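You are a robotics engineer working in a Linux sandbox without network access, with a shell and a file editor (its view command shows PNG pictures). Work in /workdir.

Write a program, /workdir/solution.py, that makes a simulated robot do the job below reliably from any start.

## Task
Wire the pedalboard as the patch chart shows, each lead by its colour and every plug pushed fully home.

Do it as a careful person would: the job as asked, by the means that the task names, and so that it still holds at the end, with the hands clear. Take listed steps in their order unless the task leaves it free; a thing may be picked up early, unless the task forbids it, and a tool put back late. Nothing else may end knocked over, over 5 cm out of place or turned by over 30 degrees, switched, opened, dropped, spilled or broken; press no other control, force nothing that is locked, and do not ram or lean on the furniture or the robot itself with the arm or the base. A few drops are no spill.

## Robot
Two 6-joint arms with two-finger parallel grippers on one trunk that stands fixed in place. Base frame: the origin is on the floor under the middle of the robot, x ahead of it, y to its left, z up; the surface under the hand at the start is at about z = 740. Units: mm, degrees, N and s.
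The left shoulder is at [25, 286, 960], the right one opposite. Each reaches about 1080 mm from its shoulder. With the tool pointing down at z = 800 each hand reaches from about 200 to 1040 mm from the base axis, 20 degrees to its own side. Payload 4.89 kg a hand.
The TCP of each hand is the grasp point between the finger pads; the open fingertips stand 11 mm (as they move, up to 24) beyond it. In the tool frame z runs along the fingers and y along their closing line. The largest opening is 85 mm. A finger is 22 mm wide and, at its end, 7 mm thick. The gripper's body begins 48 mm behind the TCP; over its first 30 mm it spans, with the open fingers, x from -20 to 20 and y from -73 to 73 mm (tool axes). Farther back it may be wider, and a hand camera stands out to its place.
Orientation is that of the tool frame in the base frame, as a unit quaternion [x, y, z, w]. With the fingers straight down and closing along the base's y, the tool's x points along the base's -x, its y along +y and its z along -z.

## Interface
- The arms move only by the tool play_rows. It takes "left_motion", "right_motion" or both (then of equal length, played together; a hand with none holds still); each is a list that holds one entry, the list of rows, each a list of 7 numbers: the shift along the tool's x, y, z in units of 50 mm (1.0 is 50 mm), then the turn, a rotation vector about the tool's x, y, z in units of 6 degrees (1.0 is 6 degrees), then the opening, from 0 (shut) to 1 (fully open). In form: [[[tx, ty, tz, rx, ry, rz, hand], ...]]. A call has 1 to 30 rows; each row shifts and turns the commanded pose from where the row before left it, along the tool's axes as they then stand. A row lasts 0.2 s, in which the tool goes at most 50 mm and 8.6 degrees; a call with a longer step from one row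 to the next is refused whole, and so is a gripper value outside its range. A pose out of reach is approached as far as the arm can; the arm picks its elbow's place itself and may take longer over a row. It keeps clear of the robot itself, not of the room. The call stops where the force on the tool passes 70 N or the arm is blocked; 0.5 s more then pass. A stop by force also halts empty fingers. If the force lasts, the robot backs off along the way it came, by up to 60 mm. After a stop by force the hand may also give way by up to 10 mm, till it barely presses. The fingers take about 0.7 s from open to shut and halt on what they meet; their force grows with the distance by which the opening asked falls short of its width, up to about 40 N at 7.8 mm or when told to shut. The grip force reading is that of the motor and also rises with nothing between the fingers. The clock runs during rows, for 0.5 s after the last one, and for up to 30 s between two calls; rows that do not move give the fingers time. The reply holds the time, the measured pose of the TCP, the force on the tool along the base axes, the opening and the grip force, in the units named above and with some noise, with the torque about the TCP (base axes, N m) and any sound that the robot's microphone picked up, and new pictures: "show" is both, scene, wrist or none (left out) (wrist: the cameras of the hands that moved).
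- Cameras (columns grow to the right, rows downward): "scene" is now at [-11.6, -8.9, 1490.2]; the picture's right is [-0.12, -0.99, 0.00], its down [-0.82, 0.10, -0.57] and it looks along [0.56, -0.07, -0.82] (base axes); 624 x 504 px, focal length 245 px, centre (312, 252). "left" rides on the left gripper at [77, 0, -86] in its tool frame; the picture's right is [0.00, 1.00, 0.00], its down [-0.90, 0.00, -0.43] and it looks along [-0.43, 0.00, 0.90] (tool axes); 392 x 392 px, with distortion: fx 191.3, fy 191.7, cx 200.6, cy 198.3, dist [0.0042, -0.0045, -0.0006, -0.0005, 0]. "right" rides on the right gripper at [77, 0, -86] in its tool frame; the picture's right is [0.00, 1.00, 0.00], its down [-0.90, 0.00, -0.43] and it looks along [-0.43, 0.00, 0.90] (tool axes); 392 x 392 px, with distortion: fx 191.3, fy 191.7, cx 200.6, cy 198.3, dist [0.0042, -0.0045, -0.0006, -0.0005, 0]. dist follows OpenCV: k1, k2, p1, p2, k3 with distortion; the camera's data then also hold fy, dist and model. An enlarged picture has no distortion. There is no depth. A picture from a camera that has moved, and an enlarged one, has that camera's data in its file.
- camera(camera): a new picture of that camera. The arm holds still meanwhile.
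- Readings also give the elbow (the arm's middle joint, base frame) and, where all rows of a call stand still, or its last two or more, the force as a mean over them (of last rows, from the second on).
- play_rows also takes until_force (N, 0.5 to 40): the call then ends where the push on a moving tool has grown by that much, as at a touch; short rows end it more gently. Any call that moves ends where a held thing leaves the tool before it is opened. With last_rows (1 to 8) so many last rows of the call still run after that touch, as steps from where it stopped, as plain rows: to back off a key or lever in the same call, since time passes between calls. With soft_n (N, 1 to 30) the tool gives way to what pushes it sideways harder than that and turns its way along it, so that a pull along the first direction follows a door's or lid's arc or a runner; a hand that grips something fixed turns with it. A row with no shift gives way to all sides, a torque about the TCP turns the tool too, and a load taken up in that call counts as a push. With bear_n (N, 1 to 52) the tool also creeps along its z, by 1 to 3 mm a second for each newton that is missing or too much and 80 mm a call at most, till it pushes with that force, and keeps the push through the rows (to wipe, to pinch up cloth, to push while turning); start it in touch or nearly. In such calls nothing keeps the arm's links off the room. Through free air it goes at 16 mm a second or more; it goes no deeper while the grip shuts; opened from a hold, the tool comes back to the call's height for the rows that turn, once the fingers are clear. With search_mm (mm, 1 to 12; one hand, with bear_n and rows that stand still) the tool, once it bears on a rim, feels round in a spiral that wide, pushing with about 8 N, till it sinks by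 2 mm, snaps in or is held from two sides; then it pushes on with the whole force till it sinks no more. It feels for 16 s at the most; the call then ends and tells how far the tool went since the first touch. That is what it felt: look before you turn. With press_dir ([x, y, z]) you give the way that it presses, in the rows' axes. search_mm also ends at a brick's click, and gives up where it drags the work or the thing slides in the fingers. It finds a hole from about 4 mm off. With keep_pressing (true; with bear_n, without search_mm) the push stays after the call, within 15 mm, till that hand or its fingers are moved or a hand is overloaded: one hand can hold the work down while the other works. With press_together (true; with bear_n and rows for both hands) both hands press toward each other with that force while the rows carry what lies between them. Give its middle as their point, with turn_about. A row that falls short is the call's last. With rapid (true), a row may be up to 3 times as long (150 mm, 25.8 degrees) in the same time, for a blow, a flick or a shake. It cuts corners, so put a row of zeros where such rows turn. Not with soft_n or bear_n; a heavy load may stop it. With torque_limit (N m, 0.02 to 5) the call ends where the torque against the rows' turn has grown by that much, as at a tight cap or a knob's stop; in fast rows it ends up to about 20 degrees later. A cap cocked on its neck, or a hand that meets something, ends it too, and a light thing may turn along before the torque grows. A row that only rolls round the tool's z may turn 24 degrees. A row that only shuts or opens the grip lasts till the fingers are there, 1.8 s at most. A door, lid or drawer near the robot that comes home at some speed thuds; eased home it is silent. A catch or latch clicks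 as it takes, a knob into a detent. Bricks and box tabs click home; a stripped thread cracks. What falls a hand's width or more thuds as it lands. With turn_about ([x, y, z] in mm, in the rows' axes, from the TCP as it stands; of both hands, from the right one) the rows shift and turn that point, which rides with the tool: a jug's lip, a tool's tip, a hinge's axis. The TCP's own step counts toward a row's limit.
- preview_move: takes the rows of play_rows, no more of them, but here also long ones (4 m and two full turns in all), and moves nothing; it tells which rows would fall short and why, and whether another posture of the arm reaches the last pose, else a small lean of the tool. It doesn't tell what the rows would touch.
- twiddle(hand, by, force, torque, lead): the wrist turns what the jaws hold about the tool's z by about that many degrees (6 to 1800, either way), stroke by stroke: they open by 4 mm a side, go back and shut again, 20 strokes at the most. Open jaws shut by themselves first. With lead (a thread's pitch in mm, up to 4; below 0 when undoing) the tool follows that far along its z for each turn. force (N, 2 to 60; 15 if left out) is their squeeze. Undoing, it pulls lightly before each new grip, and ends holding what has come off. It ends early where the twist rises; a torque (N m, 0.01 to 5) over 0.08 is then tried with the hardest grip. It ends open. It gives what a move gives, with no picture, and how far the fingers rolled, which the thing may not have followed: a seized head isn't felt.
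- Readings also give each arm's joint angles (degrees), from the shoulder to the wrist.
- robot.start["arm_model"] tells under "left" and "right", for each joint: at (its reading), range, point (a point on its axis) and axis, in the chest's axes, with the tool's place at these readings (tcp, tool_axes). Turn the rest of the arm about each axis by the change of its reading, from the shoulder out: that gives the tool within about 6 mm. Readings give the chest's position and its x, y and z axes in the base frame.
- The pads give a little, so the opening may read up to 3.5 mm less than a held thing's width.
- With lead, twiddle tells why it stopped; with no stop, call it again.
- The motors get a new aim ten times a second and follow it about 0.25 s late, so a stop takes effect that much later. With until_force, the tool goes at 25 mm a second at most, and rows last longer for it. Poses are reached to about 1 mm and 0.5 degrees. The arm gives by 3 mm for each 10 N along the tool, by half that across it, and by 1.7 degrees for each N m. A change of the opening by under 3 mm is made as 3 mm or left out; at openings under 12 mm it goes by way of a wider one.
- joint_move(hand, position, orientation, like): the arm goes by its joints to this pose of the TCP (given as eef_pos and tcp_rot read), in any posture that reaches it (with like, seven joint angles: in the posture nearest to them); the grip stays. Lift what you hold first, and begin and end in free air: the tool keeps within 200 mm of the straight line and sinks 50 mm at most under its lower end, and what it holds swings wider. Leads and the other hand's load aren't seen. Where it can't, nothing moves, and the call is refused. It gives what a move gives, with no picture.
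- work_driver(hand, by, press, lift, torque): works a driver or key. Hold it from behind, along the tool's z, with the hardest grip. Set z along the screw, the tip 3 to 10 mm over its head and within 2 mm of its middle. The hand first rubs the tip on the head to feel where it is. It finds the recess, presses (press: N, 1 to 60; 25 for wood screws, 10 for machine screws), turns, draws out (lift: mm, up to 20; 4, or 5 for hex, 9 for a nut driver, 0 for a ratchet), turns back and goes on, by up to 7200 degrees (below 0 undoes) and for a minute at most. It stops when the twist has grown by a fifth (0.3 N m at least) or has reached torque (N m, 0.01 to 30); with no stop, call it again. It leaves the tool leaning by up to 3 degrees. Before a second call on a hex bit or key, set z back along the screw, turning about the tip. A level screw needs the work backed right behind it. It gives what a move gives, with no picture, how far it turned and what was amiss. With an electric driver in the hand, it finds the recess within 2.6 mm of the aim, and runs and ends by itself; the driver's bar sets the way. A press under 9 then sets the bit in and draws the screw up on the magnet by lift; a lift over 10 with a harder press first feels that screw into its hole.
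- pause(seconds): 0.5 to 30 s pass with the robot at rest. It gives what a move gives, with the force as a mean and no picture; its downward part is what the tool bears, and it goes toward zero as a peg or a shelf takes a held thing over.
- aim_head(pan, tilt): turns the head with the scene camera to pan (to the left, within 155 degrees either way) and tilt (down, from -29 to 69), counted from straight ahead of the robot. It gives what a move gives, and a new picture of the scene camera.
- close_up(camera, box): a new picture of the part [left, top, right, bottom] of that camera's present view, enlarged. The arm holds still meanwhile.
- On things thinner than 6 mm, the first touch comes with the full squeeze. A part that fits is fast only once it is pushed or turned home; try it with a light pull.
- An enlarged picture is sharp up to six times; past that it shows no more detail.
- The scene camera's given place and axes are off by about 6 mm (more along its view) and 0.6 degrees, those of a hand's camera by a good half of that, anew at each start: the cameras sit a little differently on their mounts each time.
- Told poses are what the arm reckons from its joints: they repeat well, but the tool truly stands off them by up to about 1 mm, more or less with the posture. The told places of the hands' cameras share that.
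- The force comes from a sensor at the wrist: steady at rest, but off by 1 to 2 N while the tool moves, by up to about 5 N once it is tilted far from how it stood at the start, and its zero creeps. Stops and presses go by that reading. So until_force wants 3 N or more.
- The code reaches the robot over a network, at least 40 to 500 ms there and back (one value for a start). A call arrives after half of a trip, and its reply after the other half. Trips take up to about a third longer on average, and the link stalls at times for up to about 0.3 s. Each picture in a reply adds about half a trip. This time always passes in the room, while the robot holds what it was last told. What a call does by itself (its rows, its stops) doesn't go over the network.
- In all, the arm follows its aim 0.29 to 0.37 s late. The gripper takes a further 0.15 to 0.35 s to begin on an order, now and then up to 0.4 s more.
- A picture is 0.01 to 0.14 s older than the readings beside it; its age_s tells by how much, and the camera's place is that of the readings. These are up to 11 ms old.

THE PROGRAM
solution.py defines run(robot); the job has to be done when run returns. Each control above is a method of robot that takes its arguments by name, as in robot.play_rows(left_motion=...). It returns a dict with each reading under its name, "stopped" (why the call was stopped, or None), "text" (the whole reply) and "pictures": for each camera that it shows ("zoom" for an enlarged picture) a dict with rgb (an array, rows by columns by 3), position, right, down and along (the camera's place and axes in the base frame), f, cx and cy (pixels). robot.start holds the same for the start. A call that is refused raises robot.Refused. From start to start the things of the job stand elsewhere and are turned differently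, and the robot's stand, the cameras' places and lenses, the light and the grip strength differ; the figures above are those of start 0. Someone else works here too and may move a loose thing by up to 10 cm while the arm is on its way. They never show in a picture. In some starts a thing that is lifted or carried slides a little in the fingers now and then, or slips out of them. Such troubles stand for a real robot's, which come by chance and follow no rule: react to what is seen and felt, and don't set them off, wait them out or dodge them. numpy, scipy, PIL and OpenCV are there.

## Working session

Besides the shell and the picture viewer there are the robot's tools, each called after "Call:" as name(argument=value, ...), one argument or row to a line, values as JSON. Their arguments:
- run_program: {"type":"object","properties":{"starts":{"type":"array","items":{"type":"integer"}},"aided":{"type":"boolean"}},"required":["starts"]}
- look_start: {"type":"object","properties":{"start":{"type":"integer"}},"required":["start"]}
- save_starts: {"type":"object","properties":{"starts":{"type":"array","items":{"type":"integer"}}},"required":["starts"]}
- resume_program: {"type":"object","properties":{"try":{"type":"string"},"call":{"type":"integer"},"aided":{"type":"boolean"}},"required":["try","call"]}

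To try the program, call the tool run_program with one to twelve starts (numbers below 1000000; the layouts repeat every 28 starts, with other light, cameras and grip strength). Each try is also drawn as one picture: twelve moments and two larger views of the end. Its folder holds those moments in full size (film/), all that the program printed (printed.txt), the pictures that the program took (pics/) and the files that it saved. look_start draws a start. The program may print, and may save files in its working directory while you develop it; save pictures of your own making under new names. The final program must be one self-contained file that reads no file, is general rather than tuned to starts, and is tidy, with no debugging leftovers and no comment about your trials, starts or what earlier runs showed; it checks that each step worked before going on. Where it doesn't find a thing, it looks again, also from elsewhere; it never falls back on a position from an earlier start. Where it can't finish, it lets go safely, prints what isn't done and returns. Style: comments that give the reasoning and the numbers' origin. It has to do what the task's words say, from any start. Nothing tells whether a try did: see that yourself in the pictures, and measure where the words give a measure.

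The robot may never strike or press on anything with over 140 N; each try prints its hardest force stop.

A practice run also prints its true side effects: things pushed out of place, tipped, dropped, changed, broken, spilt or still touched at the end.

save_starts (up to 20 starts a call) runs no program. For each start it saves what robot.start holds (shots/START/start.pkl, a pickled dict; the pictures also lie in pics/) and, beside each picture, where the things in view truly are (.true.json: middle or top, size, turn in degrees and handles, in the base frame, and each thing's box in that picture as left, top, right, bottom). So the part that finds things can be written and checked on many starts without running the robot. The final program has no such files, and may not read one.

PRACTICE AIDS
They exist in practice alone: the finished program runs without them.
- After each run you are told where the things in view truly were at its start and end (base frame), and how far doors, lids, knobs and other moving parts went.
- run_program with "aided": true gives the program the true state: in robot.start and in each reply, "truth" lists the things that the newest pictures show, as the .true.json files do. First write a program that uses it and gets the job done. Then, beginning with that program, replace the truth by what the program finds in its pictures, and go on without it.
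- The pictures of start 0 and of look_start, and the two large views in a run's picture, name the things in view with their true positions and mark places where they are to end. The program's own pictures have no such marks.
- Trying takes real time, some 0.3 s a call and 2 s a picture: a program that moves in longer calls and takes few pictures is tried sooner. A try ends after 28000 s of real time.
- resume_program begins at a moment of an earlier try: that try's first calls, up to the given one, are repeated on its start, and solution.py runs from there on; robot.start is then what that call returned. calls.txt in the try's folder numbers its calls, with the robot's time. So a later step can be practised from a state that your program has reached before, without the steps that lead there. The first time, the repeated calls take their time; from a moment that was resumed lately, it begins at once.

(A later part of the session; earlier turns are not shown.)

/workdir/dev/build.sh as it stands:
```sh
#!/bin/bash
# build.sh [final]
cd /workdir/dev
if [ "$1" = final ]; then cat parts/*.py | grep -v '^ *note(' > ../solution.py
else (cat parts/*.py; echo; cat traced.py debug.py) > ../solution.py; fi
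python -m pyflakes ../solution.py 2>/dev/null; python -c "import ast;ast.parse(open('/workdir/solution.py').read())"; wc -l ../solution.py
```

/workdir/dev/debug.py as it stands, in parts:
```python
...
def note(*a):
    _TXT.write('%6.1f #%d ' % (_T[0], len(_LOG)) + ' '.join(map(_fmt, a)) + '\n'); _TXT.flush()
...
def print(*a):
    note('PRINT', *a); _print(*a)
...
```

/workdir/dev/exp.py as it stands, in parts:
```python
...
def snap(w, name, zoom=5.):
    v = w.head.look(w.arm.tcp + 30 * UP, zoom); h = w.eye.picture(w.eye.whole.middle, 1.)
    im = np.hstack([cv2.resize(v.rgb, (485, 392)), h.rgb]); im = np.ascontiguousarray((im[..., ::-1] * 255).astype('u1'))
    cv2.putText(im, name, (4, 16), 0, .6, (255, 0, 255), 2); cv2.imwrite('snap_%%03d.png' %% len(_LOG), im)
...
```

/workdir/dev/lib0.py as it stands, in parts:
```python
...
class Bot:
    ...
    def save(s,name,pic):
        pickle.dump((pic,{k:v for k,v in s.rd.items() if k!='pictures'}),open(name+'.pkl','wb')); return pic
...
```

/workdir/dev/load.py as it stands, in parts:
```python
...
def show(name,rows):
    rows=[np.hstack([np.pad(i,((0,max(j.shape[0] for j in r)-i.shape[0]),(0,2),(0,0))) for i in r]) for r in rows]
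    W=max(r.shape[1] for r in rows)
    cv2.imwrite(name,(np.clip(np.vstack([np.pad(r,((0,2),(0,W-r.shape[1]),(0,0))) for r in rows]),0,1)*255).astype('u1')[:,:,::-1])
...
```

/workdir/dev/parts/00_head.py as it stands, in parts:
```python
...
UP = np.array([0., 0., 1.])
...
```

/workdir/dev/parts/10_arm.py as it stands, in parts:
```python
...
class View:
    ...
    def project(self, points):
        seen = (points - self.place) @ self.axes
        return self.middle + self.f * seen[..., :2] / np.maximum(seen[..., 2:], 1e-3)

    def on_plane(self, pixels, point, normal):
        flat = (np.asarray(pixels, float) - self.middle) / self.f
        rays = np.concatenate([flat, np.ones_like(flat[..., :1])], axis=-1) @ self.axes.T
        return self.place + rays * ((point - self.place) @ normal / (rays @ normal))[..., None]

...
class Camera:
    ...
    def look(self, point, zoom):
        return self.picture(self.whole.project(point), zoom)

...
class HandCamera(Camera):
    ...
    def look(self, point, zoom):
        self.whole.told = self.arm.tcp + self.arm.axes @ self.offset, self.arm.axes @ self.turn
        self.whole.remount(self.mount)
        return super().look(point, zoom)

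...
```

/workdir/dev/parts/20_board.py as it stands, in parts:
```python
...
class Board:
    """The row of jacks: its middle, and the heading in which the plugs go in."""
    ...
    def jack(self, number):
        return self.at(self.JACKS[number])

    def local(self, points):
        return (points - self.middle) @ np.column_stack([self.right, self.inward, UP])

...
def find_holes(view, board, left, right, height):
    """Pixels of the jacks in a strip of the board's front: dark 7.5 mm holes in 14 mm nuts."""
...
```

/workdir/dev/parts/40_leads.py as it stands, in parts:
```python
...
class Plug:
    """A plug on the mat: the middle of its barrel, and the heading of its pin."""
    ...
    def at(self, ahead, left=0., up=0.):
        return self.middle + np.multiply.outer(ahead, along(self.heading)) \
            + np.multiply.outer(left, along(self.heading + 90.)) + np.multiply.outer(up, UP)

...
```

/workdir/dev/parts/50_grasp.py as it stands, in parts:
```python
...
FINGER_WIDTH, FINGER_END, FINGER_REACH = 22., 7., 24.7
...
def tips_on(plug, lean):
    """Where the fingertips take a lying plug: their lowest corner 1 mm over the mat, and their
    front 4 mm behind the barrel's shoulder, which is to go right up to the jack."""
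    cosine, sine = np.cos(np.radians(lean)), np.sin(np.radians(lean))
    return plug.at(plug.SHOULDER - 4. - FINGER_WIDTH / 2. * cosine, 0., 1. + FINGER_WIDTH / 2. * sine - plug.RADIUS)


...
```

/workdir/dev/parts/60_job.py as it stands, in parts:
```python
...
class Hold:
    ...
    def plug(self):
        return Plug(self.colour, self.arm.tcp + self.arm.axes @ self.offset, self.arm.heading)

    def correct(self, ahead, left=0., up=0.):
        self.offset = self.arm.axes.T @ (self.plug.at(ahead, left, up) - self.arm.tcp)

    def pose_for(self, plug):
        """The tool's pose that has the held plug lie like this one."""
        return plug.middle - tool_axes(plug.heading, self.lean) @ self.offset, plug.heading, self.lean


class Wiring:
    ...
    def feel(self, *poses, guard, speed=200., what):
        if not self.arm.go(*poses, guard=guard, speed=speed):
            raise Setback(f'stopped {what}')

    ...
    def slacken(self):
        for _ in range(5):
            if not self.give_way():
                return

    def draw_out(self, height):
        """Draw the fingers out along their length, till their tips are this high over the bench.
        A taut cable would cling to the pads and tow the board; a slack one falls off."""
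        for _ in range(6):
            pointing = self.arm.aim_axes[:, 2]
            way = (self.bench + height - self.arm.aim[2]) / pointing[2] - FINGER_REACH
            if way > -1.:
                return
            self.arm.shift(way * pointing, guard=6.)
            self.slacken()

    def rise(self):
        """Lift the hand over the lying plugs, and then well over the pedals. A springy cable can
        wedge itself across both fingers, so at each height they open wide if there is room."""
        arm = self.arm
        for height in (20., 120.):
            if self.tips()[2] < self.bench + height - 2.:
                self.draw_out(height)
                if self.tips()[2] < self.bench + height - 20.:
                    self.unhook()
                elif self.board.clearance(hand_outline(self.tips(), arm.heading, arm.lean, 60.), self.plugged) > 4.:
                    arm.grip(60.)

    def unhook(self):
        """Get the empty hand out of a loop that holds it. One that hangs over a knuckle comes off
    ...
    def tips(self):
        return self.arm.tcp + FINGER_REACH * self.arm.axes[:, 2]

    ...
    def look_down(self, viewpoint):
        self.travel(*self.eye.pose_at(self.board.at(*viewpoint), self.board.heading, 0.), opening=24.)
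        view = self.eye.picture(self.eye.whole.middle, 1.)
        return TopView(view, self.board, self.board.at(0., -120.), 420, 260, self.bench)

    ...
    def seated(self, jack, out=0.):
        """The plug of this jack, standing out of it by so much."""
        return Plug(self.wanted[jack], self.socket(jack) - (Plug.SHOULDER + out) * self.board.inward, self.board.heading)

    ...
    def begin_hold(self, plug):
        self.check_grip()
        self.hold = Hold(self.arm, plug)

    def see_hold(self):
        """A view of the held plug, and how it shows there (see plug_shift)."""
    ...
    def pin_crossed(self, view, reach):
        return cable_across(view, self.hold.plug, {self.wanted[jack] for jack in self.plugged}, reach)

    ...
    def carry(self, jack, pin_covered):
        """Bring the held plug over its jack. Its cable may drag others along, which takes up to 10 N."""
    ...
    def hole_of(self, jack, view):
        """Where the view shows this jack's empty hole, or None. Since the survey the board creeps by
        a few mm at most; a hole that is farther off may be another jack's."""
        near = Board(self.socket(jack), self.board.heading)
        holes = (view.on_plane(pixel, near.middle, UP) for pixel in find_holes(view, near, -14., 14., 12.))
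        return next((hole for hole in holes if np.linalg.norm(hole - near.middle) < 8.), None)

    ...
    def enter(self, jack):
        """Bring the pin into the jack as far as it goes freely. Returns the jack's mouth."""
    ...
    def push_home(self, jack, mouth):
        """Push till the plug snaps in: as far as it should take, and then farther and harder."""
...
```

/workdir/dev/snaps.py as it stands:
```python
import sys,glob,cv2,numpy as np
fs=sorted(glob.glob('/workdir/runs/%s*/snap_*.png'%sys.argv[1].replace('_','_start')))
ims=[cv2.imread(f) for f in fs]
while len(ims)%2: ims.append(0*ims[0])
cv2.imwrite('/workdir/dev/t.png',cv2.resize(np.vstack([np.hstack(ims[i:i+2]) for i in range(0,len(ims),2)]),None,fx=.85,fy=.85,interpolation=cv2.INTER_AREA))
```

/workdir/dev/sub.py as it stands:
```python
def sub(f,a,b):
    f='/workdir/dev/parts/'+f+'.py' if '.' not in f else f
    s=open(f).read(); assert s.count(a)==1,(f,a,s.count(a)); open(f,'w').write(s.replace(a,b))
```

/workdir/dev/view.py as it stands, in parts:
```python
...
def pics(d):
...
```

Call:
resume_program(
  try="021_start204",
  call=160,
  aided=true,
)

```text
start 204: the program ran to its end; ended at 456 s after 19 calls; force stops 0; side effects: none; picture: runs/025_start204/film.png
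truly, at the start (base frame, mm): red patch lead middle [633.0, 77.0, 743.0]; red patch plug middle [701.0, 177.0, 747.0], turned -46.0 degrees; red patch plug middle [735.0, 143.0, 747.0], turned -46.0 degrees; yellow patch lead middle [729.0, -83.0, 743.0]; yellow patch plug middle [812.0, 6.0, 747.0], turned -54.0 degrees; yellow patch plug middle [840.0, -33.0, 747.0], turned -54.0 degrees; blue patch lead middle [510.0, 136.0, 743.0]; blue patch plug middle [591.0, 227.0, 747.0], turned -53.0 degrees; blue patch plug middle [620.0, 188.0, 747.0], turned -53.0 degrees; white patch lead middle [851.0, -185.0, 743.0]; white patch plug middle [899.0, -74.0, 747.0], turned -35.0 degrees; white patch plug middle [938.0, -101.0, 747.0], turned -35.0 degrees; orange patch lead middle [684.0, -21.0, 743.0]; orange patch plug middle [748.0, 82.0, 747.0], turned -43.0 degrees; orange patch plug middle [783.0, 49.0, 747.0], turned -43.0 degrees; pedalboard middle [864.0, 213.0, 780.0], turned -46.0 degrees
truly, at the end (base frame, mm): red patch lead middle [720.0, 102.0, 764.0]; red patch plug middle [732.0, 245.0, 784.0], turned -46.0 degrees; red patch plug middle [863.0, 107.0, 784.0], turned -47.0 degrees; yellow patch lead middle [824.0, -21.0, 764.0]; yellow patch plug middle [889.0, 79.0, 784.0], turned -46.0 degrees; yellow patch plug middle [928.0, 38.0, 784.0], turned -46.0 degrees; blue patch lead middle [510.0, 136.0, 743.0]; blue patch plug middle [591.0, 227.0, 747.0], turned -53.0 degrees; blue patch plug middle [620.0, 188.0, 747.0], turned -53.0 degrees; white patch lead middle [851.0, -185.0, 743.0]; white patch plug middle [899.0, -74.0, 747.0], turned -35.0 degrees; white patch plug middle [938.0, -101.0, 747.0], turned -35.0 degrees; orange patch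 lead middle [699.0, 243.0, 856.0]; orange patch plug middle [693.0, 286.0, 784.0], turned -46.0 degrees; orange patch plug middle [758.0, 217.0, 784.0], turned -47.0 degrees; pedalboard middle [865.0, 214.0, 780.0], turned -46.0 degrees
```

```bash
cd /workdir/dev; d=$(ls -d ../runs/* | tail -1); cat $d/log.txt | cut -c1-150
```

```text
 423.2 #1 {'name': 'pedalboard', 'centre': [865.0, 214.0, 780.0], 'size': [490.0, 150.0, 80.0], 'yaw': -46.0, 'tilt': 0, 'foot_top_z': [740.0, 820.0]}
 425.0 #2     grip:158<release:1398<experiment:1639 [-114.4  -14.9   19.4] F [-0.6 -0.9  1. ] gap 25.6
 427.6 #3     go:139<shift:153<draw_out:950 [-113.9  -18.6   55.6] F [ 0.2 -1.9 -2.9] gap 25.2 stopped in row 2 (right hand): the force on the tool ch
 429.1 #4     go:139<shift:153<draw_out:950 [-114.   -20.4   62.3] F [-0.7 -1.7 -5.1] gap 25.2 stopped in row 1 (right hand): the force on the tool ch
 430.5 #5     go:139<shift:153<draw_out:950 [-114.1  -20.2   64.1] F [ 0.3 -2.4 -5.7] gap 24.8 stopped in row 1 (right hand): the force on the tool ch
 431.8 #6     go:139<shift:153<draw_out:950 [-113.5  -20.3   65. ] F [ 0.  -2.  -6.7] gap 24.8 stopped in row 1 (right hand): the force on the tool ch
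 433.1 #7     go:139<shift:153<draw_out:950 [-114.2  -20.7   65.8] F [ 0.2 -2.3 -7.2] gap 24.8 stopped in row 1 (right hand): the force on the tool ch
 434.4 #8     go:139<shift:153<draw_out:950 [-113.9  -20.2   65.7] F [ 1.1 -2.3 -7.5] gap 24.8 stopped in row 1 (right hand): the force on the tool ch
 434.4 #8 give way 1.1 -2.3
 435.9 #9     go:139<shift:153<give_way:935 [-105.7  -37.1   66.7] F [-1.1  0.9 -6.4] gap 25.2
 438.2 #10     go:139<unhook:975<rise:961 [-105.4  -73.3   49.8] F [-0.7 -0.4  0.9] gap 25.6
 439.8 #11     grip:158<unhook:977<rise:961 [-105.4  -73.3   49.9] F [-0.8 -0.1  1. ] gap 0.0
 444.1 #12     go:139<unhook:978<rise:961 [-15.6 -72.4  48.9] F [-0.5 -0.4  0.3] gap 0.0
 444.1 #12 unhook 0.0 90.0
 451.5 #13     go:139<unhook:980<rise:961 [-15.3 -73.1 215.9] F [ 0.6  0.1 -0.4] gap 0.0
 454.9 #16     go:139<travel:911<look_down:1052 [  -0.4 -111.2  251.1] F [-0.4 -0.  -0.4] gap 24.0
 454.9 #19 cpu 0.8
```

```bash
cd /workdir/dev; cat > ed2.py <<'E'
from sub import sub
sub('60_job','''        """Draw the fingers out along their length, till their tips are this high over the bench.
        A taut cable would cling to the pads and tow the board; a slack one falls off."""
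        for _ in range(6):
            pointing = self.arm.aim_axes[:, 2]
            way = (self.bench + height - self.arm.aim[2]) / pointing[2] - FINGER_REACH
            if way > -1.:
                return
            self.arm.shift(way * pointing, guard=6.)
            self.slacken()
''','''        """Draw the fingers out along their length, till their tips are this high over the bench; False if
        they are held. A taut cable would cling to the pads and tow the board; a slack one falls off."""
        for _ in range(6):
            pointing = self.arm.aim_axes[:, 2]
            way = (self.bench + height - self.arm.aim[2]) / pointing[2] - FINGER_REACH
            if way > -1.:
                return True
            self.arm.shift(way * pointing, guard=6.)
            self.slacken()
        return False
''')
sub('60_job','''                self.draw_out(height)
                if self.tips()[2] < self.bench + height - 20.:
                    self.unhook()
''','''                if not self.draw_out(height) and height > 20.:
                    self.unhook()
''')
E
python ed2.py; cat > e4.txt <<'E'
def experiment(w):
    arm = w.arm
    w.rest_force = np.zeros(3)
    p = Plug('red', np.zeros(3), arm.heading); p.middle = w.tips() - tips_on(p, arm.lean)
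    w.begin_hold(p)
    view, shift = w.see_hold(); w.hold.correct(*shift[:2])
    note('crossed', w.pin_crossed(view, 70.))
    _pc = w.pin_crossed
    def pc(*a): snap(w, 'lifted'); return _pc(*a)
    w.pin_crossed = pc
    w.carry(2, True); snap(w, 'carried')
    w.push_home(2, w.enter(2)); snap(w, 'released')
    w.look_down(w.VIEWPOINTS[0]); snap(w, 'survey')
E
python exp.py 204 '[7,8,1,3,6]' e4.txt
```

```text
1617 ../solution.py
```

Call:
resume_program(
  try="021_start204",
  call=151,
  aided=true,
)

```text
start 204: the program ran to its end; ended at 429 s after 18 calls; force stops 0; side effects: pb red lead a is still touched; picture: runs/026_start204/film.png
truly, at the start (base frame, mm): red patch lead middle [633.0, 77.0, 743.0]; red patch plug middle [701.0, 177.0, 747.0], turned -46.0 degrees; red patch plug middle [735.0, 143.0, 747.0], turned -46.0 degrees; yellow patch lead middle [729.0, -83.0, 743.0]; yellow patch plug middle [812.0, 6.0, 747.0], turned -54.0 degrees; yellow patch plug middle [840.0, -33.0, 747.0], turned -54.0 degrees; blue patch lead middle [510.0, 136.0, 743.0]; blue patch plug middle [591.0, 227.0, 747.0], turned -53.0 degrees; blue patch plug middle [620.0, 188.0, 747.0], turned -53.0 degrees; white patch lead middle [851.0, -185.0, 743.0]; white patch plug middle [899.0, -74.0, 747.0], turned -35.0 degrees; white patch plug middle [938.0, -101.0, 747.0], turned -35.0 degrees; orange patch lead middle [684.0, -21.0, 743.0]; orange patch plug middle [748.0, 82.0, 747.0], turned -43.0 degrees; orange patch plug middle [783.0, 49.0, 747.0], turned -43.0 degrees; pedalboard middle [864.0, 213.0, 780.0], turned -46.0 degrees
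truly, at the end (base frame, mm): red patch lead middle [714.0, 82.0, 763.0]; red patch plug middle [706.0, 216.0, 785.0], turned -47.0 degrees; red patch plug middle [863.0, 106.0, 784.0], turned -46.0 degrees; yellow patch lead middle [825.0, -23.0, 764.0]; yellow patch plug middle [889.0, 79.0, 784.0], turned -46.0 degrees; yellow patch plug middle [928.0, 38.0, 784.0], turned -46.0 degrees; blue patch lead middle [510.0, 136.0, 743.0]; blue patch plug middle [591.0, 227.0, 747.0], turned -53.0 degrees; blue patch plug middle [620.0, 188.0, 747.0], turned -53.0 degrees; white patch lead middle [851.0, -185.0, 743.0]; orange patch lead middle [641.0, 171.0, 764.0]; orange patch plug middle [692.0, 285.0, 784.0], turned -46.0 degrees; orange patch plug middle [757.0, 216.0, 784.0], turned -46.0 degrees; pedalboard middle [864.0, 213.0, 780.0], turned -46.0 degrees; patch chart middle [1028.0, 329.0, 963.0], turned -46.0 degrees
Traceback (most recent call last):
  File "solution.py", line 1614, in run
    try: _run(_Proxy(robot))
         ~~~~^^^^^^^^^^^^^^^
  File "solution.py", line 1636, in _run
    experiment(w)
    ~~~~~~~~~~^^^
  File "solution.py", line 1648, in experiment
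    w.push_home(2, w.enter(2)); snap(w, 'released')
                   ~~~~~~~^^^
  File "solution.py", line 1370, in enter
    mouth = self.line_up(jack)
  File "solution.py", line 1347, in line_up
    raise Setback('the jack is not to be seen')
<run_path>.Setback: the jack is not to be seen
```

```bash
cd /workdir/dev; d=$(ls -d ../runs/* | tail -1); cat $d/log.txt | cut -c1-150; python snaps.py $(basename $d | sed s/start//)
```

```text
 402.2 #1 {'name': 'pedalboard', 'centre': [864.0, 213.0, 780.0], 'size': [490.0, 150.0, 80.0], 'yaw': -46.0, 'tilt': 0, 'foot_top_z': [740.0, 820.0]}
 402.2 #2 in hand [-4.6  1.2 -2. ]
 402.2 #2 crossed True
 407.8 #3     go:139<slip_out:1284<carry:1297 [ -56.1 -103.3   62.3] F [-0.5 -0.6  0.4] gap 13.7
 407.8 #6 still on the pin
 412.3 #7     go:139<slip_out:1289<carry:1297 [ -56.  -103.3  -14.3] F [-0.4  0.3  0.5] gap 13.7
 418.1 #8     go:139<slip_out:1284<carry:1297 [ -22.8 -138.6   65.7] F [0.3 0.1 0.6] gap 13.7
 424.1 #12     go:139<carry:1297<experiment:1647 [-113.3  -67.6   63. ] F [ 0.1 -0.5  0.4] gap 13.7
 427.1 #15     go:139<feel:903<line_up:1324 [-112.8  -54.3   19.9] F [-0.6 -0.1  1.3] gap 13.7
 427.1 #16 in hand [ 0.5  0.9 -1.8]
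 427.1 #16 dip 5.4
 428.3 #17     go:139<feel:903<line_up:1324 [-111.8  -54.1   18.8] F [-0.7 -0.2  1.2] gap 13.7
 428.3 #18 in hand [0.1 0.1 0.5]
 428.3 #18 dip -0.9
 428.3 #18 Traceback (most recent call last):
  File "solution.py", line 1614, in run
    try: _run(_Proxy(robot))
         ~~~~^^^^^^^^^^^^^^^
  File "solution.py", line 1636, in _run
    experiment(w)
    ~~~~~~~~~~^^^
  File "solution.py", line 1648, in experiment
    w.push_home(2, w.enter(2)); snap(w, 'released')
                   ~~~~~~~^^^
  File "solution.py", line 1370, in enter
    mouth = self.line_up(jack)
  File "solution.py", line 1347, in line_up
    raise Setback('the jack is not to be seen')
<run_path>.Setback: the jack is not to be seen

 428.3 #18 cpu 1.1
```

View /workdir/dev/t.png

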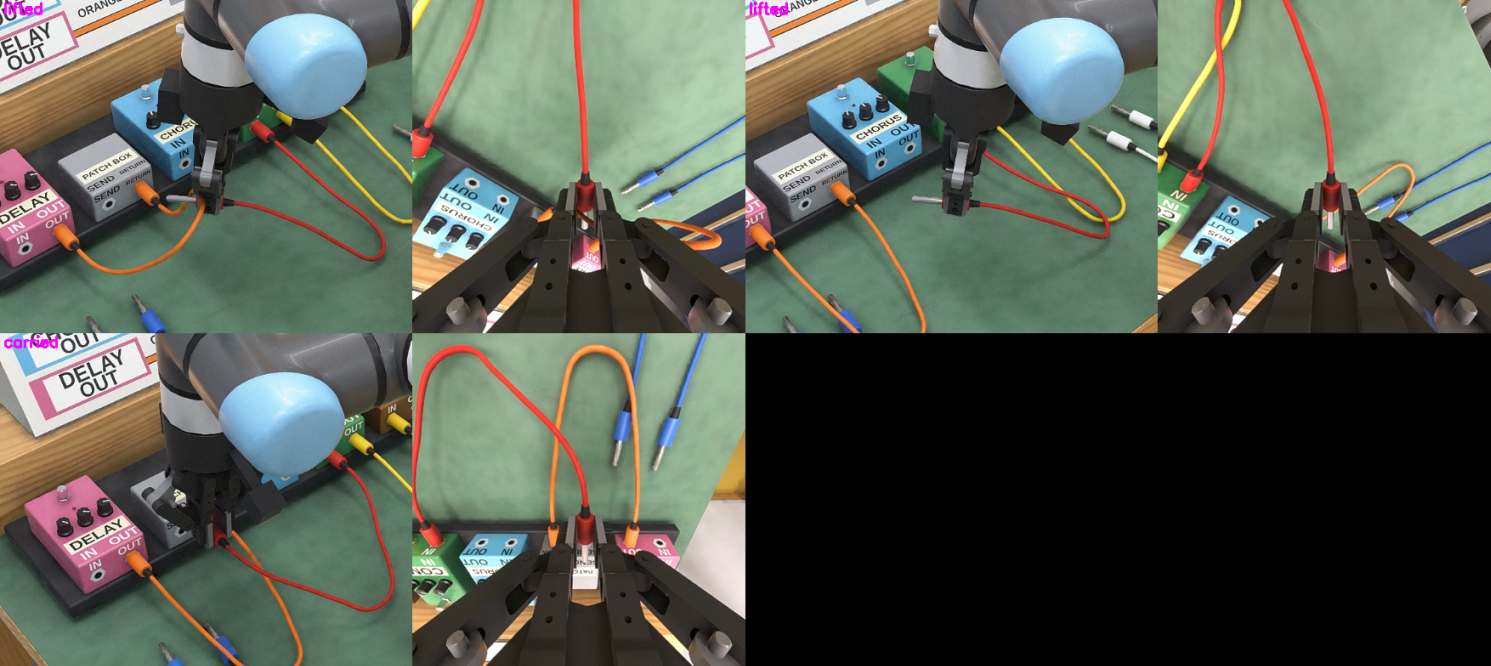

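```bash
cd /workdir/dev; sed -n 75,130p parts/20_board.py; cat > t_h.py <<'E'
exec(open("view.py").read().split("if __name__")[0])
P=[x for x in pics('/workdir/runs/026_start204') if 'line_up' in x[1]]
for i,w,v,b,bench,plugged,e in P:
    near=Board(np.r_[b.jack(2)[:2],784.],b.heading)
    H=find_holes(v,near,-14.,14.,12.); print(i,[near.local(v.on_plane(h,near.middle,UP)) for h in H], v.project(near.middle))
show('t.png',[[x[2].rgb for x in P]])
E
python t_h.py
```

```text
        patches.append([points[blob[:, 1], blob[:, 0]].mean(axis=0)
                        for blob in blobs(mask, 5000. / step ** 2) if len(blob) * step ** 2 < 20000.])
    for pink, blue in itertools.product(*patches):
        # The blue pedal stands in the middle, the pink one two places to its left. The patches
        # take in the front faces too, so their middles lie only 45 mm behind the jacks.
        if abs(np.linalg.norm(blue - pink) - 190.) < 25.:
            heading = heading_of(blue - pink) + 90.
            return Board(np.r_[blue[:2], bench + Board.JACK_HEIGHT] - 45. * along(heading), heading)
    return None


def find_holes(view, board, left, right, height):
    """Pixels of the jacks in a strip of the board's front: dark 7.5 mm holes in 14 mm nuts."""
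    step = 0.4
    points = grid(board.middle, board.right, UP, np.arange(left, right, step), np.arange(-height, height, step))
    light = view.sample(points).mean(axis=2)
    x, y = np.meshgrid(*[np.arange(-17, 18) * step] * 2)
    radius, sector = np.hypot(x, y), np.floor(np.degrees(np.arctan2(y, x)) / 45.) % 8

    def mean_over(mask):
        return cv2.filter2D(light, -1, mask / mask.sum(), borderType=cv2.BORDER_CONSTANT)

    hole = mean_over(radius < 2.8)
    nut = np.array([mean_over((radius > 4.5) & (radius < 6.6) & (sector == k)) for k in range(8)])
    # Letters and knobs are dark too, but not light all the way round.
    ringed = (nut.min(axis=0) - hole) / (nut.mean(axis=0) + 0.05)
    contrast = cv2.GaussianBlur(nut.mean(axis=0) - mean_over(radius < 3.7), (0, 0), 1.)
    pixels = []
    for row, column in np.argwhere((contrast == cv2.dilate(contrast, np.ones((21, 21)))) & (ringed > 0.22)):
        near = (slice(max(row - 5, 0), row + 6), slice(max(column - 5, 0), column + 6))
        weight = np.maximum(contrast[near] - 0.7 * contrast[row, column], 0.)
        pixels.append(view.project(np.tensordot(weight, points[near], 2) / weight.sum()))
    return pixels


def match_jacks(view, board, pixels):
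    """Number the holes by the placing of the row that explains most of them; it must lie within
    half a box of the expected one, as the row repeats. Returns the board and {jack: pixel}."""
    best = board, {}
    if not pixels:
        return best
    points = view.on_plane(pixels, board.middle, UP)
    trials = [(point, board.heading) for point in points]
    trials += [(a, heading_of(b - a) + 90.) for a, b in itertools.permutations(points, 2)
               if abs(wrap(heading_of(b - a) + 90. - board.heading)) < 10.]
    least = np.inf
    for (point, heading), offset in itertools.product(trials, Board.JACKS):
        trial = Board(point - offset * along(heading - 90.), heading)
        if abs(board.local(trial.middle)[0]) > 46. or abs(board.local(trial.middle)[1]) > 60.:
            continue
        misses = np.linalg.norm(trial.at(Board.JACKS[:, None])[:, None] - points, axis=2)
        # A wrong height stretches the row by a few per cent; of equals the nearest placing wins.
        cost = np.minimum(misses.min(axis=1), 8.).sum() + 0.02 * np.linalg.norm(trial.middle - board.middle)
        if cost < least:
            least = cost
            best = trial, {k: pixels[row.argmin()] for k, row in enumerate(misses) if row.min() < 6.}
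16 [array([-2.26, -6.03,  0.  ])] [199.21 290.35]
18 [] [196.58 277.58]
```

View /workdir/dev/t.png

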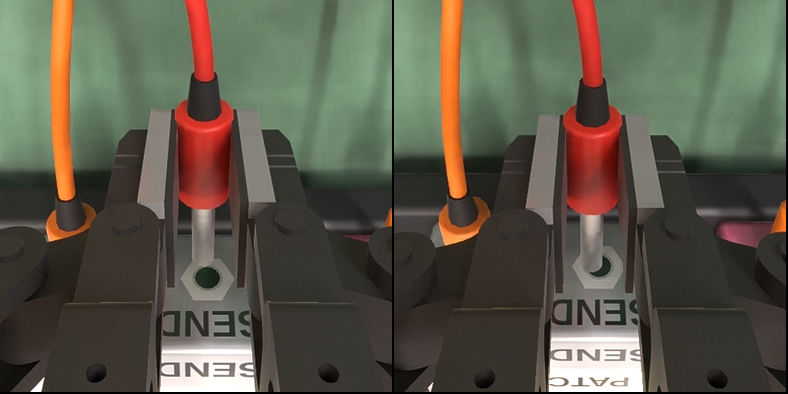

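```bash
cd /workdir/dev; cat > ed3.py <<'E'
from sub import sub
sub('60_job','''        mouth = self.hole_of(jack, view)
        if mouth is None:
            # Either''','''        mouth = self.hole_of(jack, view)
        if mouth is None:
            # The pin's tip hides the hole if the board has come a few mm nearer.
            self.feel(hold.pose_for(self.seated(jack, self.HOME + 20.)), guard=12., what='before the jack')
            mouth = self.hole_of(jack, self.eye.look(hold.plug.at(25.), 2.8))
        if mouth is None:
            # Either''')
E
python ed3.py; python exp.py 204 '[7,8,1,3,6]' e4.txt; cat ../runs/021_start202/printed.txt; cat > upics.py <<'E'
import sys,glob
from PIL import Image, ImageDraw
d='/workdir/runs/'+sys.argv[1].replace('_','_start'); lo,hi=map(int,sys.argv[2:4]); s=int(sys.argv[4]) if sys.argv[4:] else 260
fs=[f for f in sorted(glob.glob(d+'/pics/*_zoom.png')) if lo<=int(f.split('/')[-1].split('_')[0])<=hi]
n=1560//s; W=Image.new('RGB',(n*s,(len(fs)+n-1)//n*s))
for i,f in enumerate(fs):
    im=Image.open(f).convert('RGB').resize((s,s),Image.LANCZOS).rotate(180); ImageDraw.Draw(im).text((4,4),f.split('/')[-1][:3],fill='magenta'); W.paste(im,(i%n*s,i//n*s))
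W.save('/workdir/dev/t.png'); print(len(fs))
E
ls ../runs/021_start202/pics/*zoom.png | xargs -n1 basename | cut -c1-3 | tr '\n' ' '
```

```text
1621 ../solution.py
Setback: stopped beside the plug.
Setback: stopped beside the plug.
Setback: stopped beside the plug.
Setback: stopped beside the plug.
Setback: stopped beside the plug.
All leads are plugged as the chart shows, and seen fully home.
005 006 008 011 013 015 019 022 024 027 039 040 043 045 051 055 069 072 075 078 084 088 100 102 105 107 113 117 130 132 135 141 145 147 158 161 167 171 182 184 186 188 204 206 209 211 225 227 229 244 246 248 262 264 266 278 280 288 293 304 306 308 320 322 324 336 338 340 352 354 356 368 370 376 379 391 393 396 401 404 416 418 420 435 437 439 455 457 463 466 477 480 487 490 501 504 505 506 507 508 
```

Call:
resume_program(
  try="021_start204",
  call=151,
  aided=true,
)

```text
start 204: the program ran to its end; ended at 458 s after 33 calls; force stops 0; side effects: none; picture: runs/027_start204/film.png
truly, at the start (base frame, mm): red patch lead middle [633.0, 77.0, 743.0]; red patch plug middle [701.0, 177.0, 747.0], turned -46.0 degrees; red patch plug middle [735.0, 143.0, 747.0], turned -46.0 degrees; yellow patch lead middle [729.0, -83.0, 743.0]; yellow patch plug middle [812.0, 6.0, 747.0], turned -54.0 degrees; yellow patch plug middle [840.0, -33.0, 747.0], turned -54.0 degrees; blue patch lead middle [510.0, 136.0, 743.0]; blue patch plug middle [591.0, 227.0, 747.0], turned -53.0 degrees; blue patch plug middle [620.0, 188.0, 747.0], turned -53.0 degrees; white patch lead middle [851.0, -185.0, 743.0]; white patch plug middle [899.0, -74.0, 747.0], turned -35.0 degrees; white patch plug middle [938.0, -101.0, 747.0], turned -35.0 degrees; orange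 patch lead middle [684.0, -21.0, 743.0]; orange patch plug middle [748.0, 82.0, 747.0], turned -43.0 degrees; orange patch plug middle [783.0, 49.0, 747.0], turned -43.0 degrees; pedalboard middle [864.0, 213.0, 780.0], turned -46.0 degrees
truly, at the end (base frame, mm): red patch lead middle [718.0, 101.0, 766.0]; red patch plug middle [727.0, 242.0, 784.0], turned -47.0 degrees; red patch plug middle [864.0, 110.0, 784.0], turned -48.0 degrees; yellow patch lead middle [823.0, -18.0, 764.0]; yellow patch plug middle [889.0, 82.0, 784.0], turned -47.0 degrees; yellow patch plug middle [928.0, 40.0, 784.0], turned -47.0 degrees; blue patch lead middle [510.0, 136.0, 743.0]; blue patch plug middle [591.0, 227.0, 747.0], turned -53.0 degrees; blue patch plug middle [619.0, 189.0, 747.0], turned -53.0 degrees; white patch lead middle [851.0, -185.0, 743.0]; white patch plug middle [899.0, -74.0, 747.0], turned -35.0 degrees; white patch plug middle [938.0, -101.0, 747.0], turned -35.0 degrees; orange patch lead middle [644.0, 179.0, 764.0]; orange patch plug middle [697.0, 292.0, 784.0], turned -47.0 degrees; orange patch plug middle [761.0, 222.0, 784.0], turned -48.0 degrees; pedalboard middle [868.0, 217.0, 780.0], turned -47.0 degrees
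```

```bash
cd /workdir/dev; cat ../runs/027_start204/log.txt | cut -c1-150 | tail -22; python upics.py 021_202 182 440 310
```

```text
 418.1 #8     go:139<slip_out:1284<carry:1297 [ -23.1 -138.7   65.6] F [ 0.  -0.3  0.4] gap 13.7
 424.1 #12     go:139<carry:1297<experiment:1651 [-112.5  -67.7   63.4] F [ 0.  -0.3  0.5] gap 13.7
 427.1 #15     go:139<feel:903<line_up:1324 [-112.7  -53.7   19.5] F [-0.7 -0.   1.4] gap 13.7
 427.1 #16 in hand [ 0.8  0.4 -1.8]
 427.1 #16 dip 5.3
 428.3 #17     go:139<feel:903<line_up:1324 [-112.5  -54.6   19.1] F [-0.6 -0.2  1.6] gap 13.7
 428.3 #18 in hand [-0.5  0.1  0.5]
 428.3 #18 dip -0.9
 429.6 #19     go:139<feel:903<line_up:1346 [-111.8  -62.3   18.8] F [-0.7  0.1  0.8] gap 13.7
 429.6 #20 jack 2 seen -1.9 -6.7
 430.9 #21     go:139<feel:903<line_up:1355 [-114.7  -54.    18.8] F [ 0.1 -0.1  1. ] gap 13.7
 434.6 #22     go:139<shift:153<push:1366 [-113.9  -37.    16.3] F [-0.1  0.1 -3.4] gap 13.7 stopped in row 15 (right hand): the force on the tool cha
 434.6 #22 push 13.0 False snapped False depth 11.9 force -0.1
 437.6 #23     go:139<shift:153<push:1366 [-115.   -26.    17.8] F [-0.5  1.8 -0.8] gap 13.7 stopped in row 12 (right hand): the force on the tool cha
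 437.6 #23 push 33.5 False snapped False depth 22.7 force -1.8
 439.9 #24     go:139<shift:153<push:1366 [-115.9  -20.4   18.2] F [-1.6  5.1 -1.7] gap 13.7 stopped in row 8 (right hand): the force on the tool chan
 439.9 #24 push 38.0 False snapped False depth 28.5 force -5.1
 441.6 #25     grip:158<release:1402<push_home:1398 [-116.   -20.3   18.4] F [ 0.  -0.7  0.5] gap 25.6
 445.7 #26     go:139<shift:153<draw_out:950 [-114.3  -39.6  100.3] F [ 0.1 -0.1  0.7] gap 25.6
 447.3 #27     grip:158<rise:963<release:1403 [-114.4  -39.7  100.5] F [0.1 0.1 0.7] gap 60.4
 456.7 #30     go:139<travel:911<look_down:1052 [  -0.1 -113.8  250. ] F [ 0.3 -0.3  0.9] gap 23.6
 456.7 #33 cpu 1.4
48
```

View /workdir/dev/t.png

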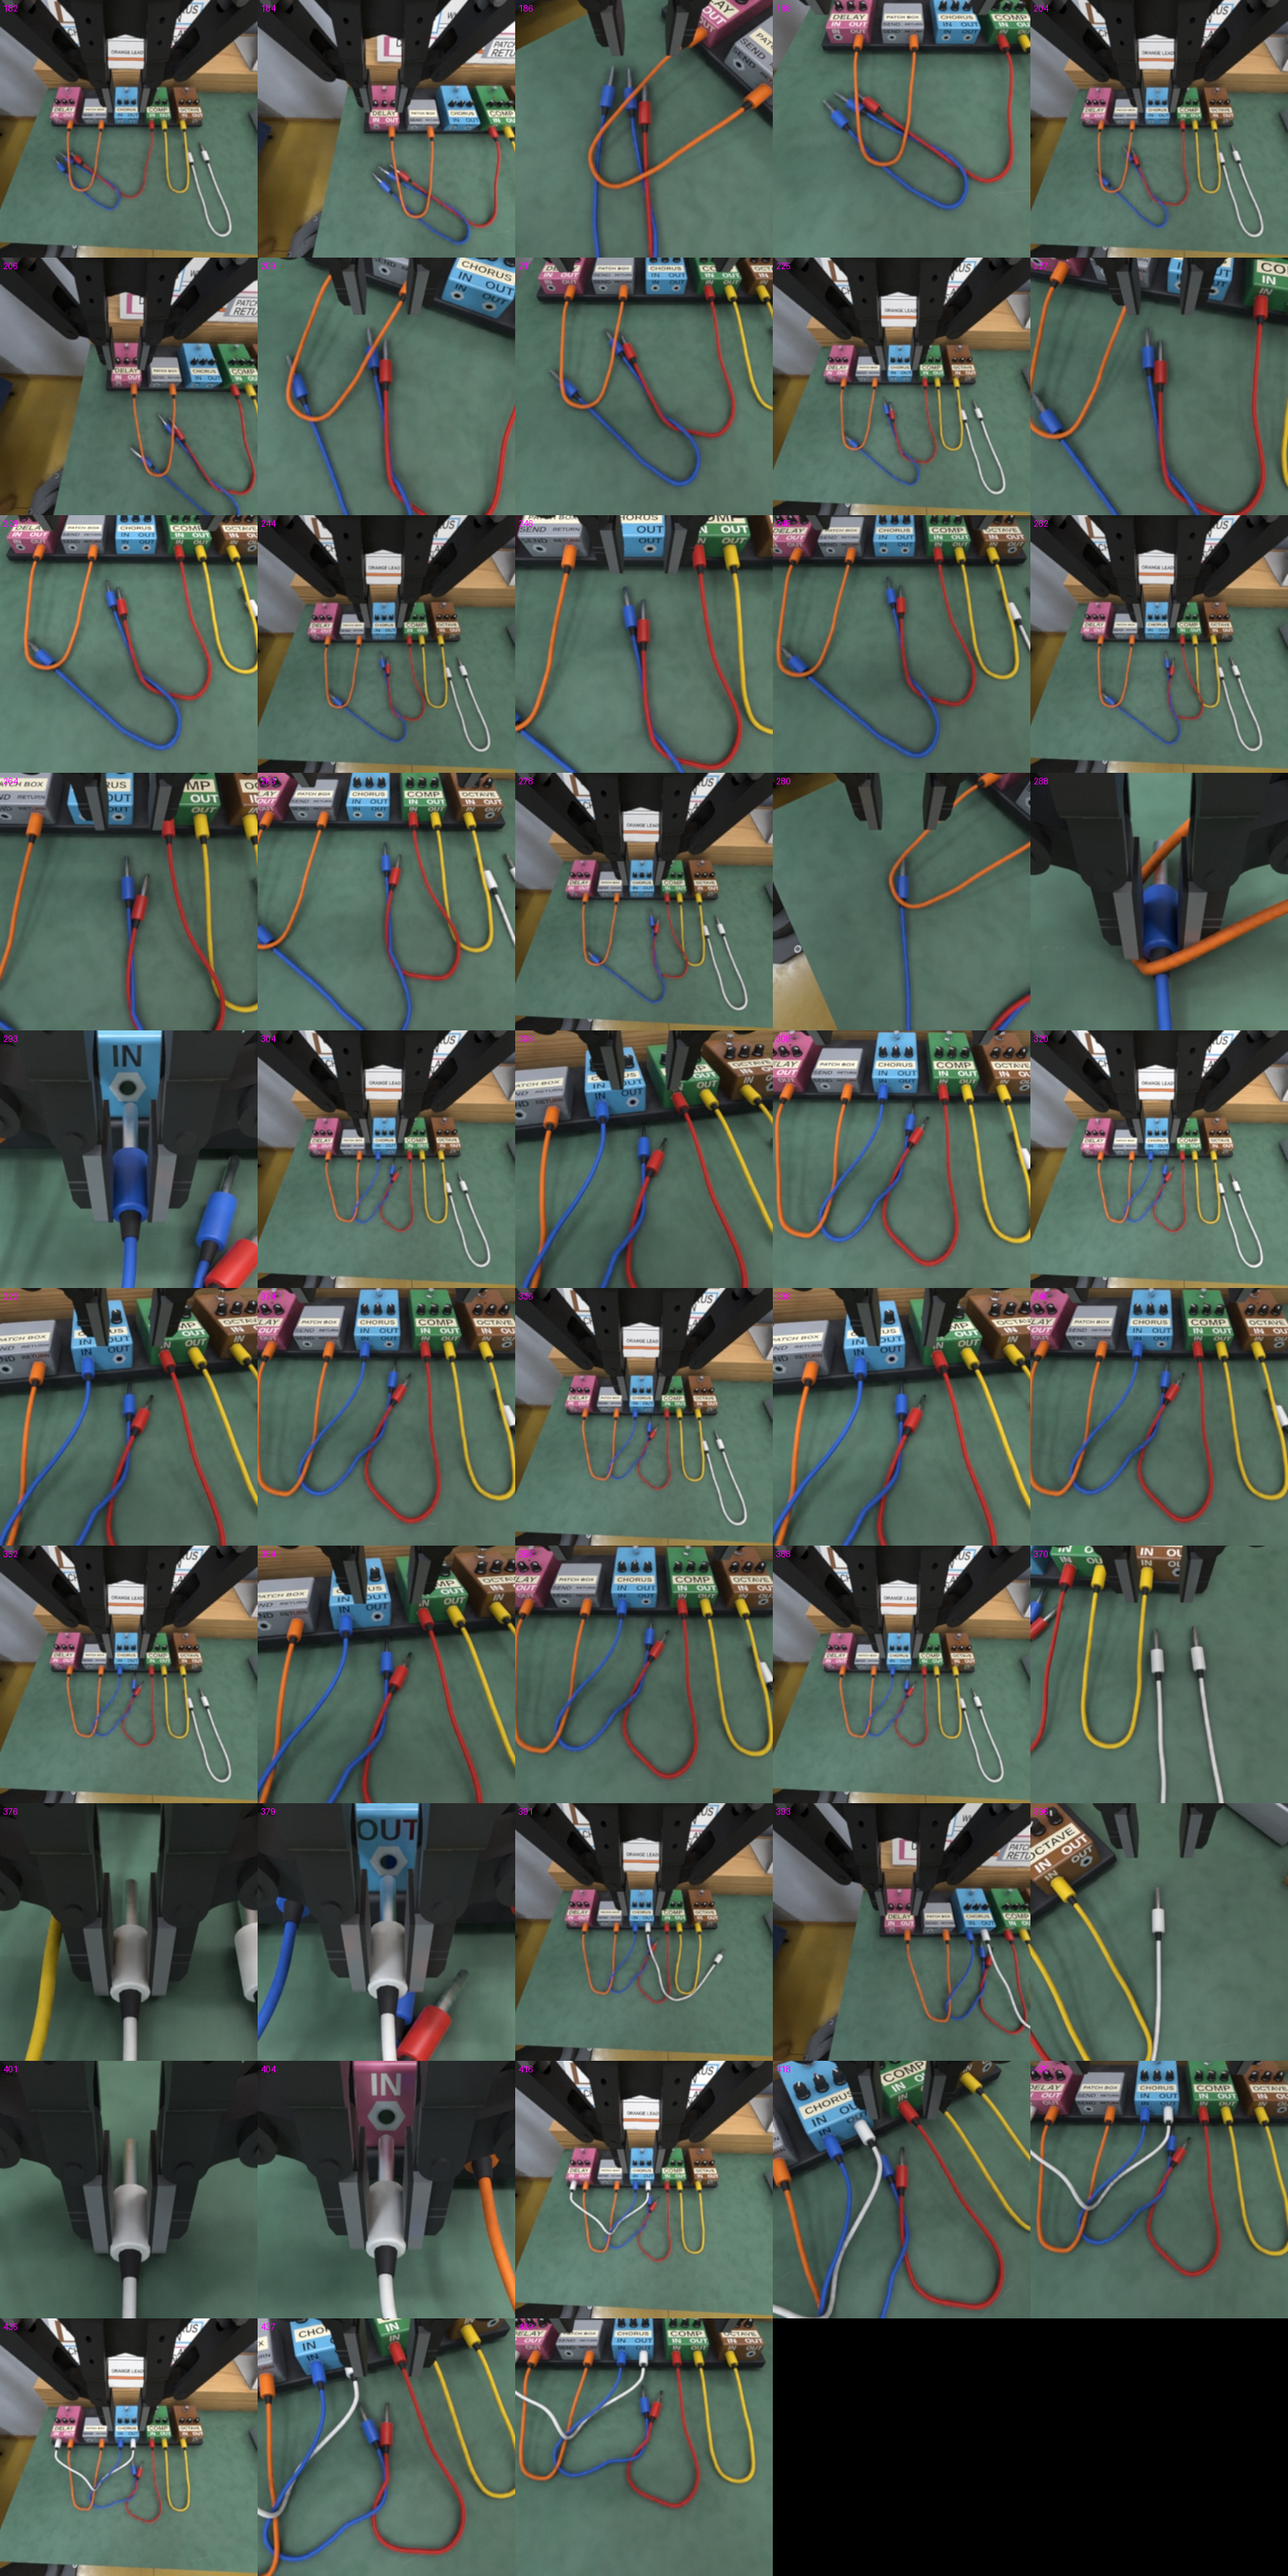

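```bash
cd /workdir/runs; for d in 016* 017* 019* 020*; do n=$(grep -c ' drag ' $d/log.txt); s=$(grep -c 'PRINT Setback' $d/log.txt); [ $((n+s)) -gt 0 ] && { echo "== $d drags $n setbacks $s"; grep -B1 -E ' drag |PRINT Setback' $d/log.txt | grep -E ' drag |PRINT' | cut -c1-190; }; done; grep -h ' grasp ' 016*/log.txt 017*/log.txt 019*/log.txt 020*/log.txt | grep -oE 'room -?[0-9.]+|None covered' | sort | uniq -c | sort -k3 -n | awk '{printf "%s:%s ",$3,$1}'
```

```text
== 016_start14 drags 1 setbacks 0
 399.5 #194 drag white@[194. -55.]/-33/1.19 39.0 Grasp(white@[173. -88.]/-33/1.00 lean 0 room 5.0 open 16.0 aside 0.0 entry [0. 0. 0.]) to white@[224. -90.]/0/1.00
== 016_start20 drags 2 setbacks 1
 300.9 #156 drag orange@[ 87. -43.]/-54/0.96 39.0 Grasp(orange@[ 56. -66.]/-54/1.00 lean 0 room 5.0 open 16.0 aside 0.0 entry [-5.  9.  0.]) to orange@[-32. -90.]/0/1.00
 314.0 #161 PRINT Setback: the fingers missed the cable.
 334.3 #175 drag orange@[ 90. -30.]/-53/0.86 69.0 Grasp(orange@[ 35. -70.]/-48/1.00 lean 0 room 5.0 open 16.0 aside 0.0 entry None) to orange@[-32. -90.]/0/1.00
== 016_start4 drags 1 setbacks 0
 267.8 #139 drag orange@[ 79. -29.]/-51/0.84 49.0 Grasp(orange@[ 42. -60.]/-46/1.00 lean 0 room 5.0 open 16.0 aside 0.0 entry None) to orange@[-32. -90.]/0/1.00
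== 016_start5 drags 0 setbacks 1
 263.7 #132 PRINT Setback: the fingers shut to 2.7 mm.
== 017_start65 drags 2 setbacks 3
 219.8 #99 drag orange@[ -3. -18.]/45/1.07 49.0 Grasp(orange@[ 31. -54.]/40/1.00 lean 0 room 5.0 open 16.0 aside 0.0 entry [ 8. -0.  0.]) to orange@[ -8. -90.]/0/1.00
 236.0 #105 PRINT Setback: the fingers missed the cable.
 248.9 #112 drag orange@[ -3. -21.]/43/1.05 39.0 Grasp(orange@[ 22. -50.]/38/1.00 lean 0 room 5.0 open 16.0 aside 0.0 entry [ 7. -7.  0.]) to orange@[-16. -90.]/0/1.00
 362.1 #157 PRINT Setback: stopped with the plug in hand.
 402.3 #174 PRINT Setback: stopped beside the plug.
== 017_start68 drags 1 setbacks 1
 440.8 #180 PRINT Setback: the plug sits too aslant in the fingers.
 464.0 #191 drag white@[-174. -195.]/164/0.99 79.0 Grasp(white@[-122. -145.]/109/1.00 lean 0 room 5.0 open 16.0 aside 0.0 entry None) to white@[-192. -140.]/0/1.00
== 017_start71 drags 1 setbacks 0
 495.5 #217 drag white@[236. -29.]/-37/1.12 49.0 Grasp(white@[207. -68.]/-37/1.00 lean 0 room 5.0 open 16.0 aside 0.0 entry [  1. -10.   0.]) to white@[248. -90.]/0/1.00
== 017_start74 drags 1 setbacks 0
 199.4 #90 drag orange@[ 29. -23.]/27/1.11 39.0 Grasp(orange@[ 46. -58.]/22/1.00 lean 0 room 5.0 open 16.0 aside 0.0 entry [  9. -10.   0.]) to orange@[ 16. -90.]/0/1.00
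== 017_start78 drags 0 setbacks 1
 340.0 #157 PRINT Setback: stopped beside the plug.
== 017_start82 drags 1 setbacks 2
 445.2 #195 PRINT Setback: stopped beside the plug.
 466.2 #204 PRINT Setback: stopped beside the plug.
 530.7 #233 drag white@[249. -42.]/-53/1.09 49.0 Grasp(white@[210. -72.]/-48/1.00 lean 0 room 5.0 open 16.0 aside 0.0 entry [0. 0. 0.]) to white@[ 248. -110.]/0/1.00
== 019_start74 drags 3 setbacks 1
 210.2 #8 drag orange@[ 28. -23.]/27/1.11 39.0 Grasp(orange@[ 45. -58.]/17/1.00 lean 0 room 5.0 open 16.0 aside 0.0 entry [11. -6.  0.]) to orange@[  8. -90.]/0/1.00
 341.9 #53 PRINT Setback: stopped beside the plug.
 436.2 #84 drag red@[-52. -47.]/-14/1.12 39.0 Grasp(red@[-61. -85.]/-14/1.00 lean 0 room 5.0 open 16.0 aside 0.0 entry None) to red@[   8. -160.]/0/1.00
 489.6 #102 drag red@[-36. -53.]/-30/1.15 49.0 Grasp(red@[-60. -95.]/-30/1.00 lean 0 room 5.0 open 16.0 aside 0.0 entry None) to red@[   8. -160.]/0/1.00
== 020_start102 drags 1 setbacks 1
 320.2 #128 PRINT Setback: stopped with the plug in hand.
 425.2 #166 drag red@[-204.  -27.]/61/1.07 59.0 Grasp(red@[-153.  -57.]/56/1.00 lean 0 room 5.0 open 16.0 aside 0.0 entry [-27.  -5.   0.]) to red@[-152. -120.]/0/1.00
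== 020_start106 drags 2 setbacks 2
 569.4 #178 PRINT Setback: stopped beside the plug.
 609.1 #188 drag white@[ 200. -119.]/-53/1.15 119.0 Grasp(white@[ 106. -193.]/-48/1.00 lean 0 room 5.0 open 16.0 aside 0.0 entry None) to white@[ 248. -130.]/0/1.00
 706.5 #209 drag white@[ 170. -144.]/44/1.06 99.0 Grasp(white@[ 224. -224.]/29/1.00 lean 0 room 5.0 open 16.0 aside 0.0 entry None) to white@[ 128. -170.]/0/1.00
 801.6 #234 PRINT Setback: the plug sits too aslant in the fingers.
== 020_start110 drags 0 setbacks 4
 445.3 #162 PRINT Setback: stopped beside the plug.
 632.6 #214 PRINT Setback: stopped beside the plug.
 677.9 #227 PRINT Setback: stopped beside the plug.
 789.8 #262 PRINT Setback: stopped beside the plug.
== 020_start93 drags 2 setbacks 0
 288.7 #104 drag orange@[  7. -19.]/39/0.99 59.0 Grasp(orange@[ 42. -67.]/29/1.00 lean 0 room 5.0 open 16.0 aside 0.0 entry None) to orange@[  0. -90.]/0/1.00
 500.6 #179 drag red@[-161.  -21.]/54/1.01 49.0 Grasp(red@[-122.  -50.]/49/1.00 lean 0 room 5.0 open 16.0 aside 0.0 entry [15. -5.  0.]) to red@[-112. -150.]/0/1.00
== 020_start96 drags 1 setbacks 3
 529.5 #187 PRINT Setback: stopped with the plug in hand.
 614.5 #211 PRINT Setback: the fingers shut to 0.0 mm.
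 651.5 #224 PRINT Setback: stopped beside the plug.
 832.0 #280 drag blue@[-234.  -19.]/39/1.08 79.0 Grasp(blue@[-188.  -83.]/34/1.00 lean 0 room 5.0 open 16.0 aside 0.0 entry [-11.  -4.   0.]) to blue@[-240. -110.]/0/1.00
== 020_start98 drags 1 setbacks 0
 655.6 #209 drag white@[193. -55.]/-33/1.17 39.0 Grasp(white@[172. -87.]/-33/1.00 lean 0 room 5.0 open 16.0 aside 0.0 entry [ 0. -2.  0.]) to white@[224. -90.]/0/1.00
== 020_start99 drags 1 setbacks 0
 638.4 #229 drag white@[238. -27.]/-37/1.14 49.0 Grasp(white@[209. -66.]/-37/1.00 lean 0 room 5.0 open 16.0 aside 0.0 entry [  1. -10.   0.]) to white@[256. -90.]/0/1.00
-5.2:1 -3.1:1 -1.5:2 -1.0:2 -0.5:1 -0.4:1 covered:19 0.6:1 0.7:1 0.9:2 1.1:1 1.2:1 1.5:1 3.0:1 3.3:1 3.5:3 3.8:1 4.0:1 4.1:1 4.5:2 4.6:1 4.9:2 5.0:342 
```

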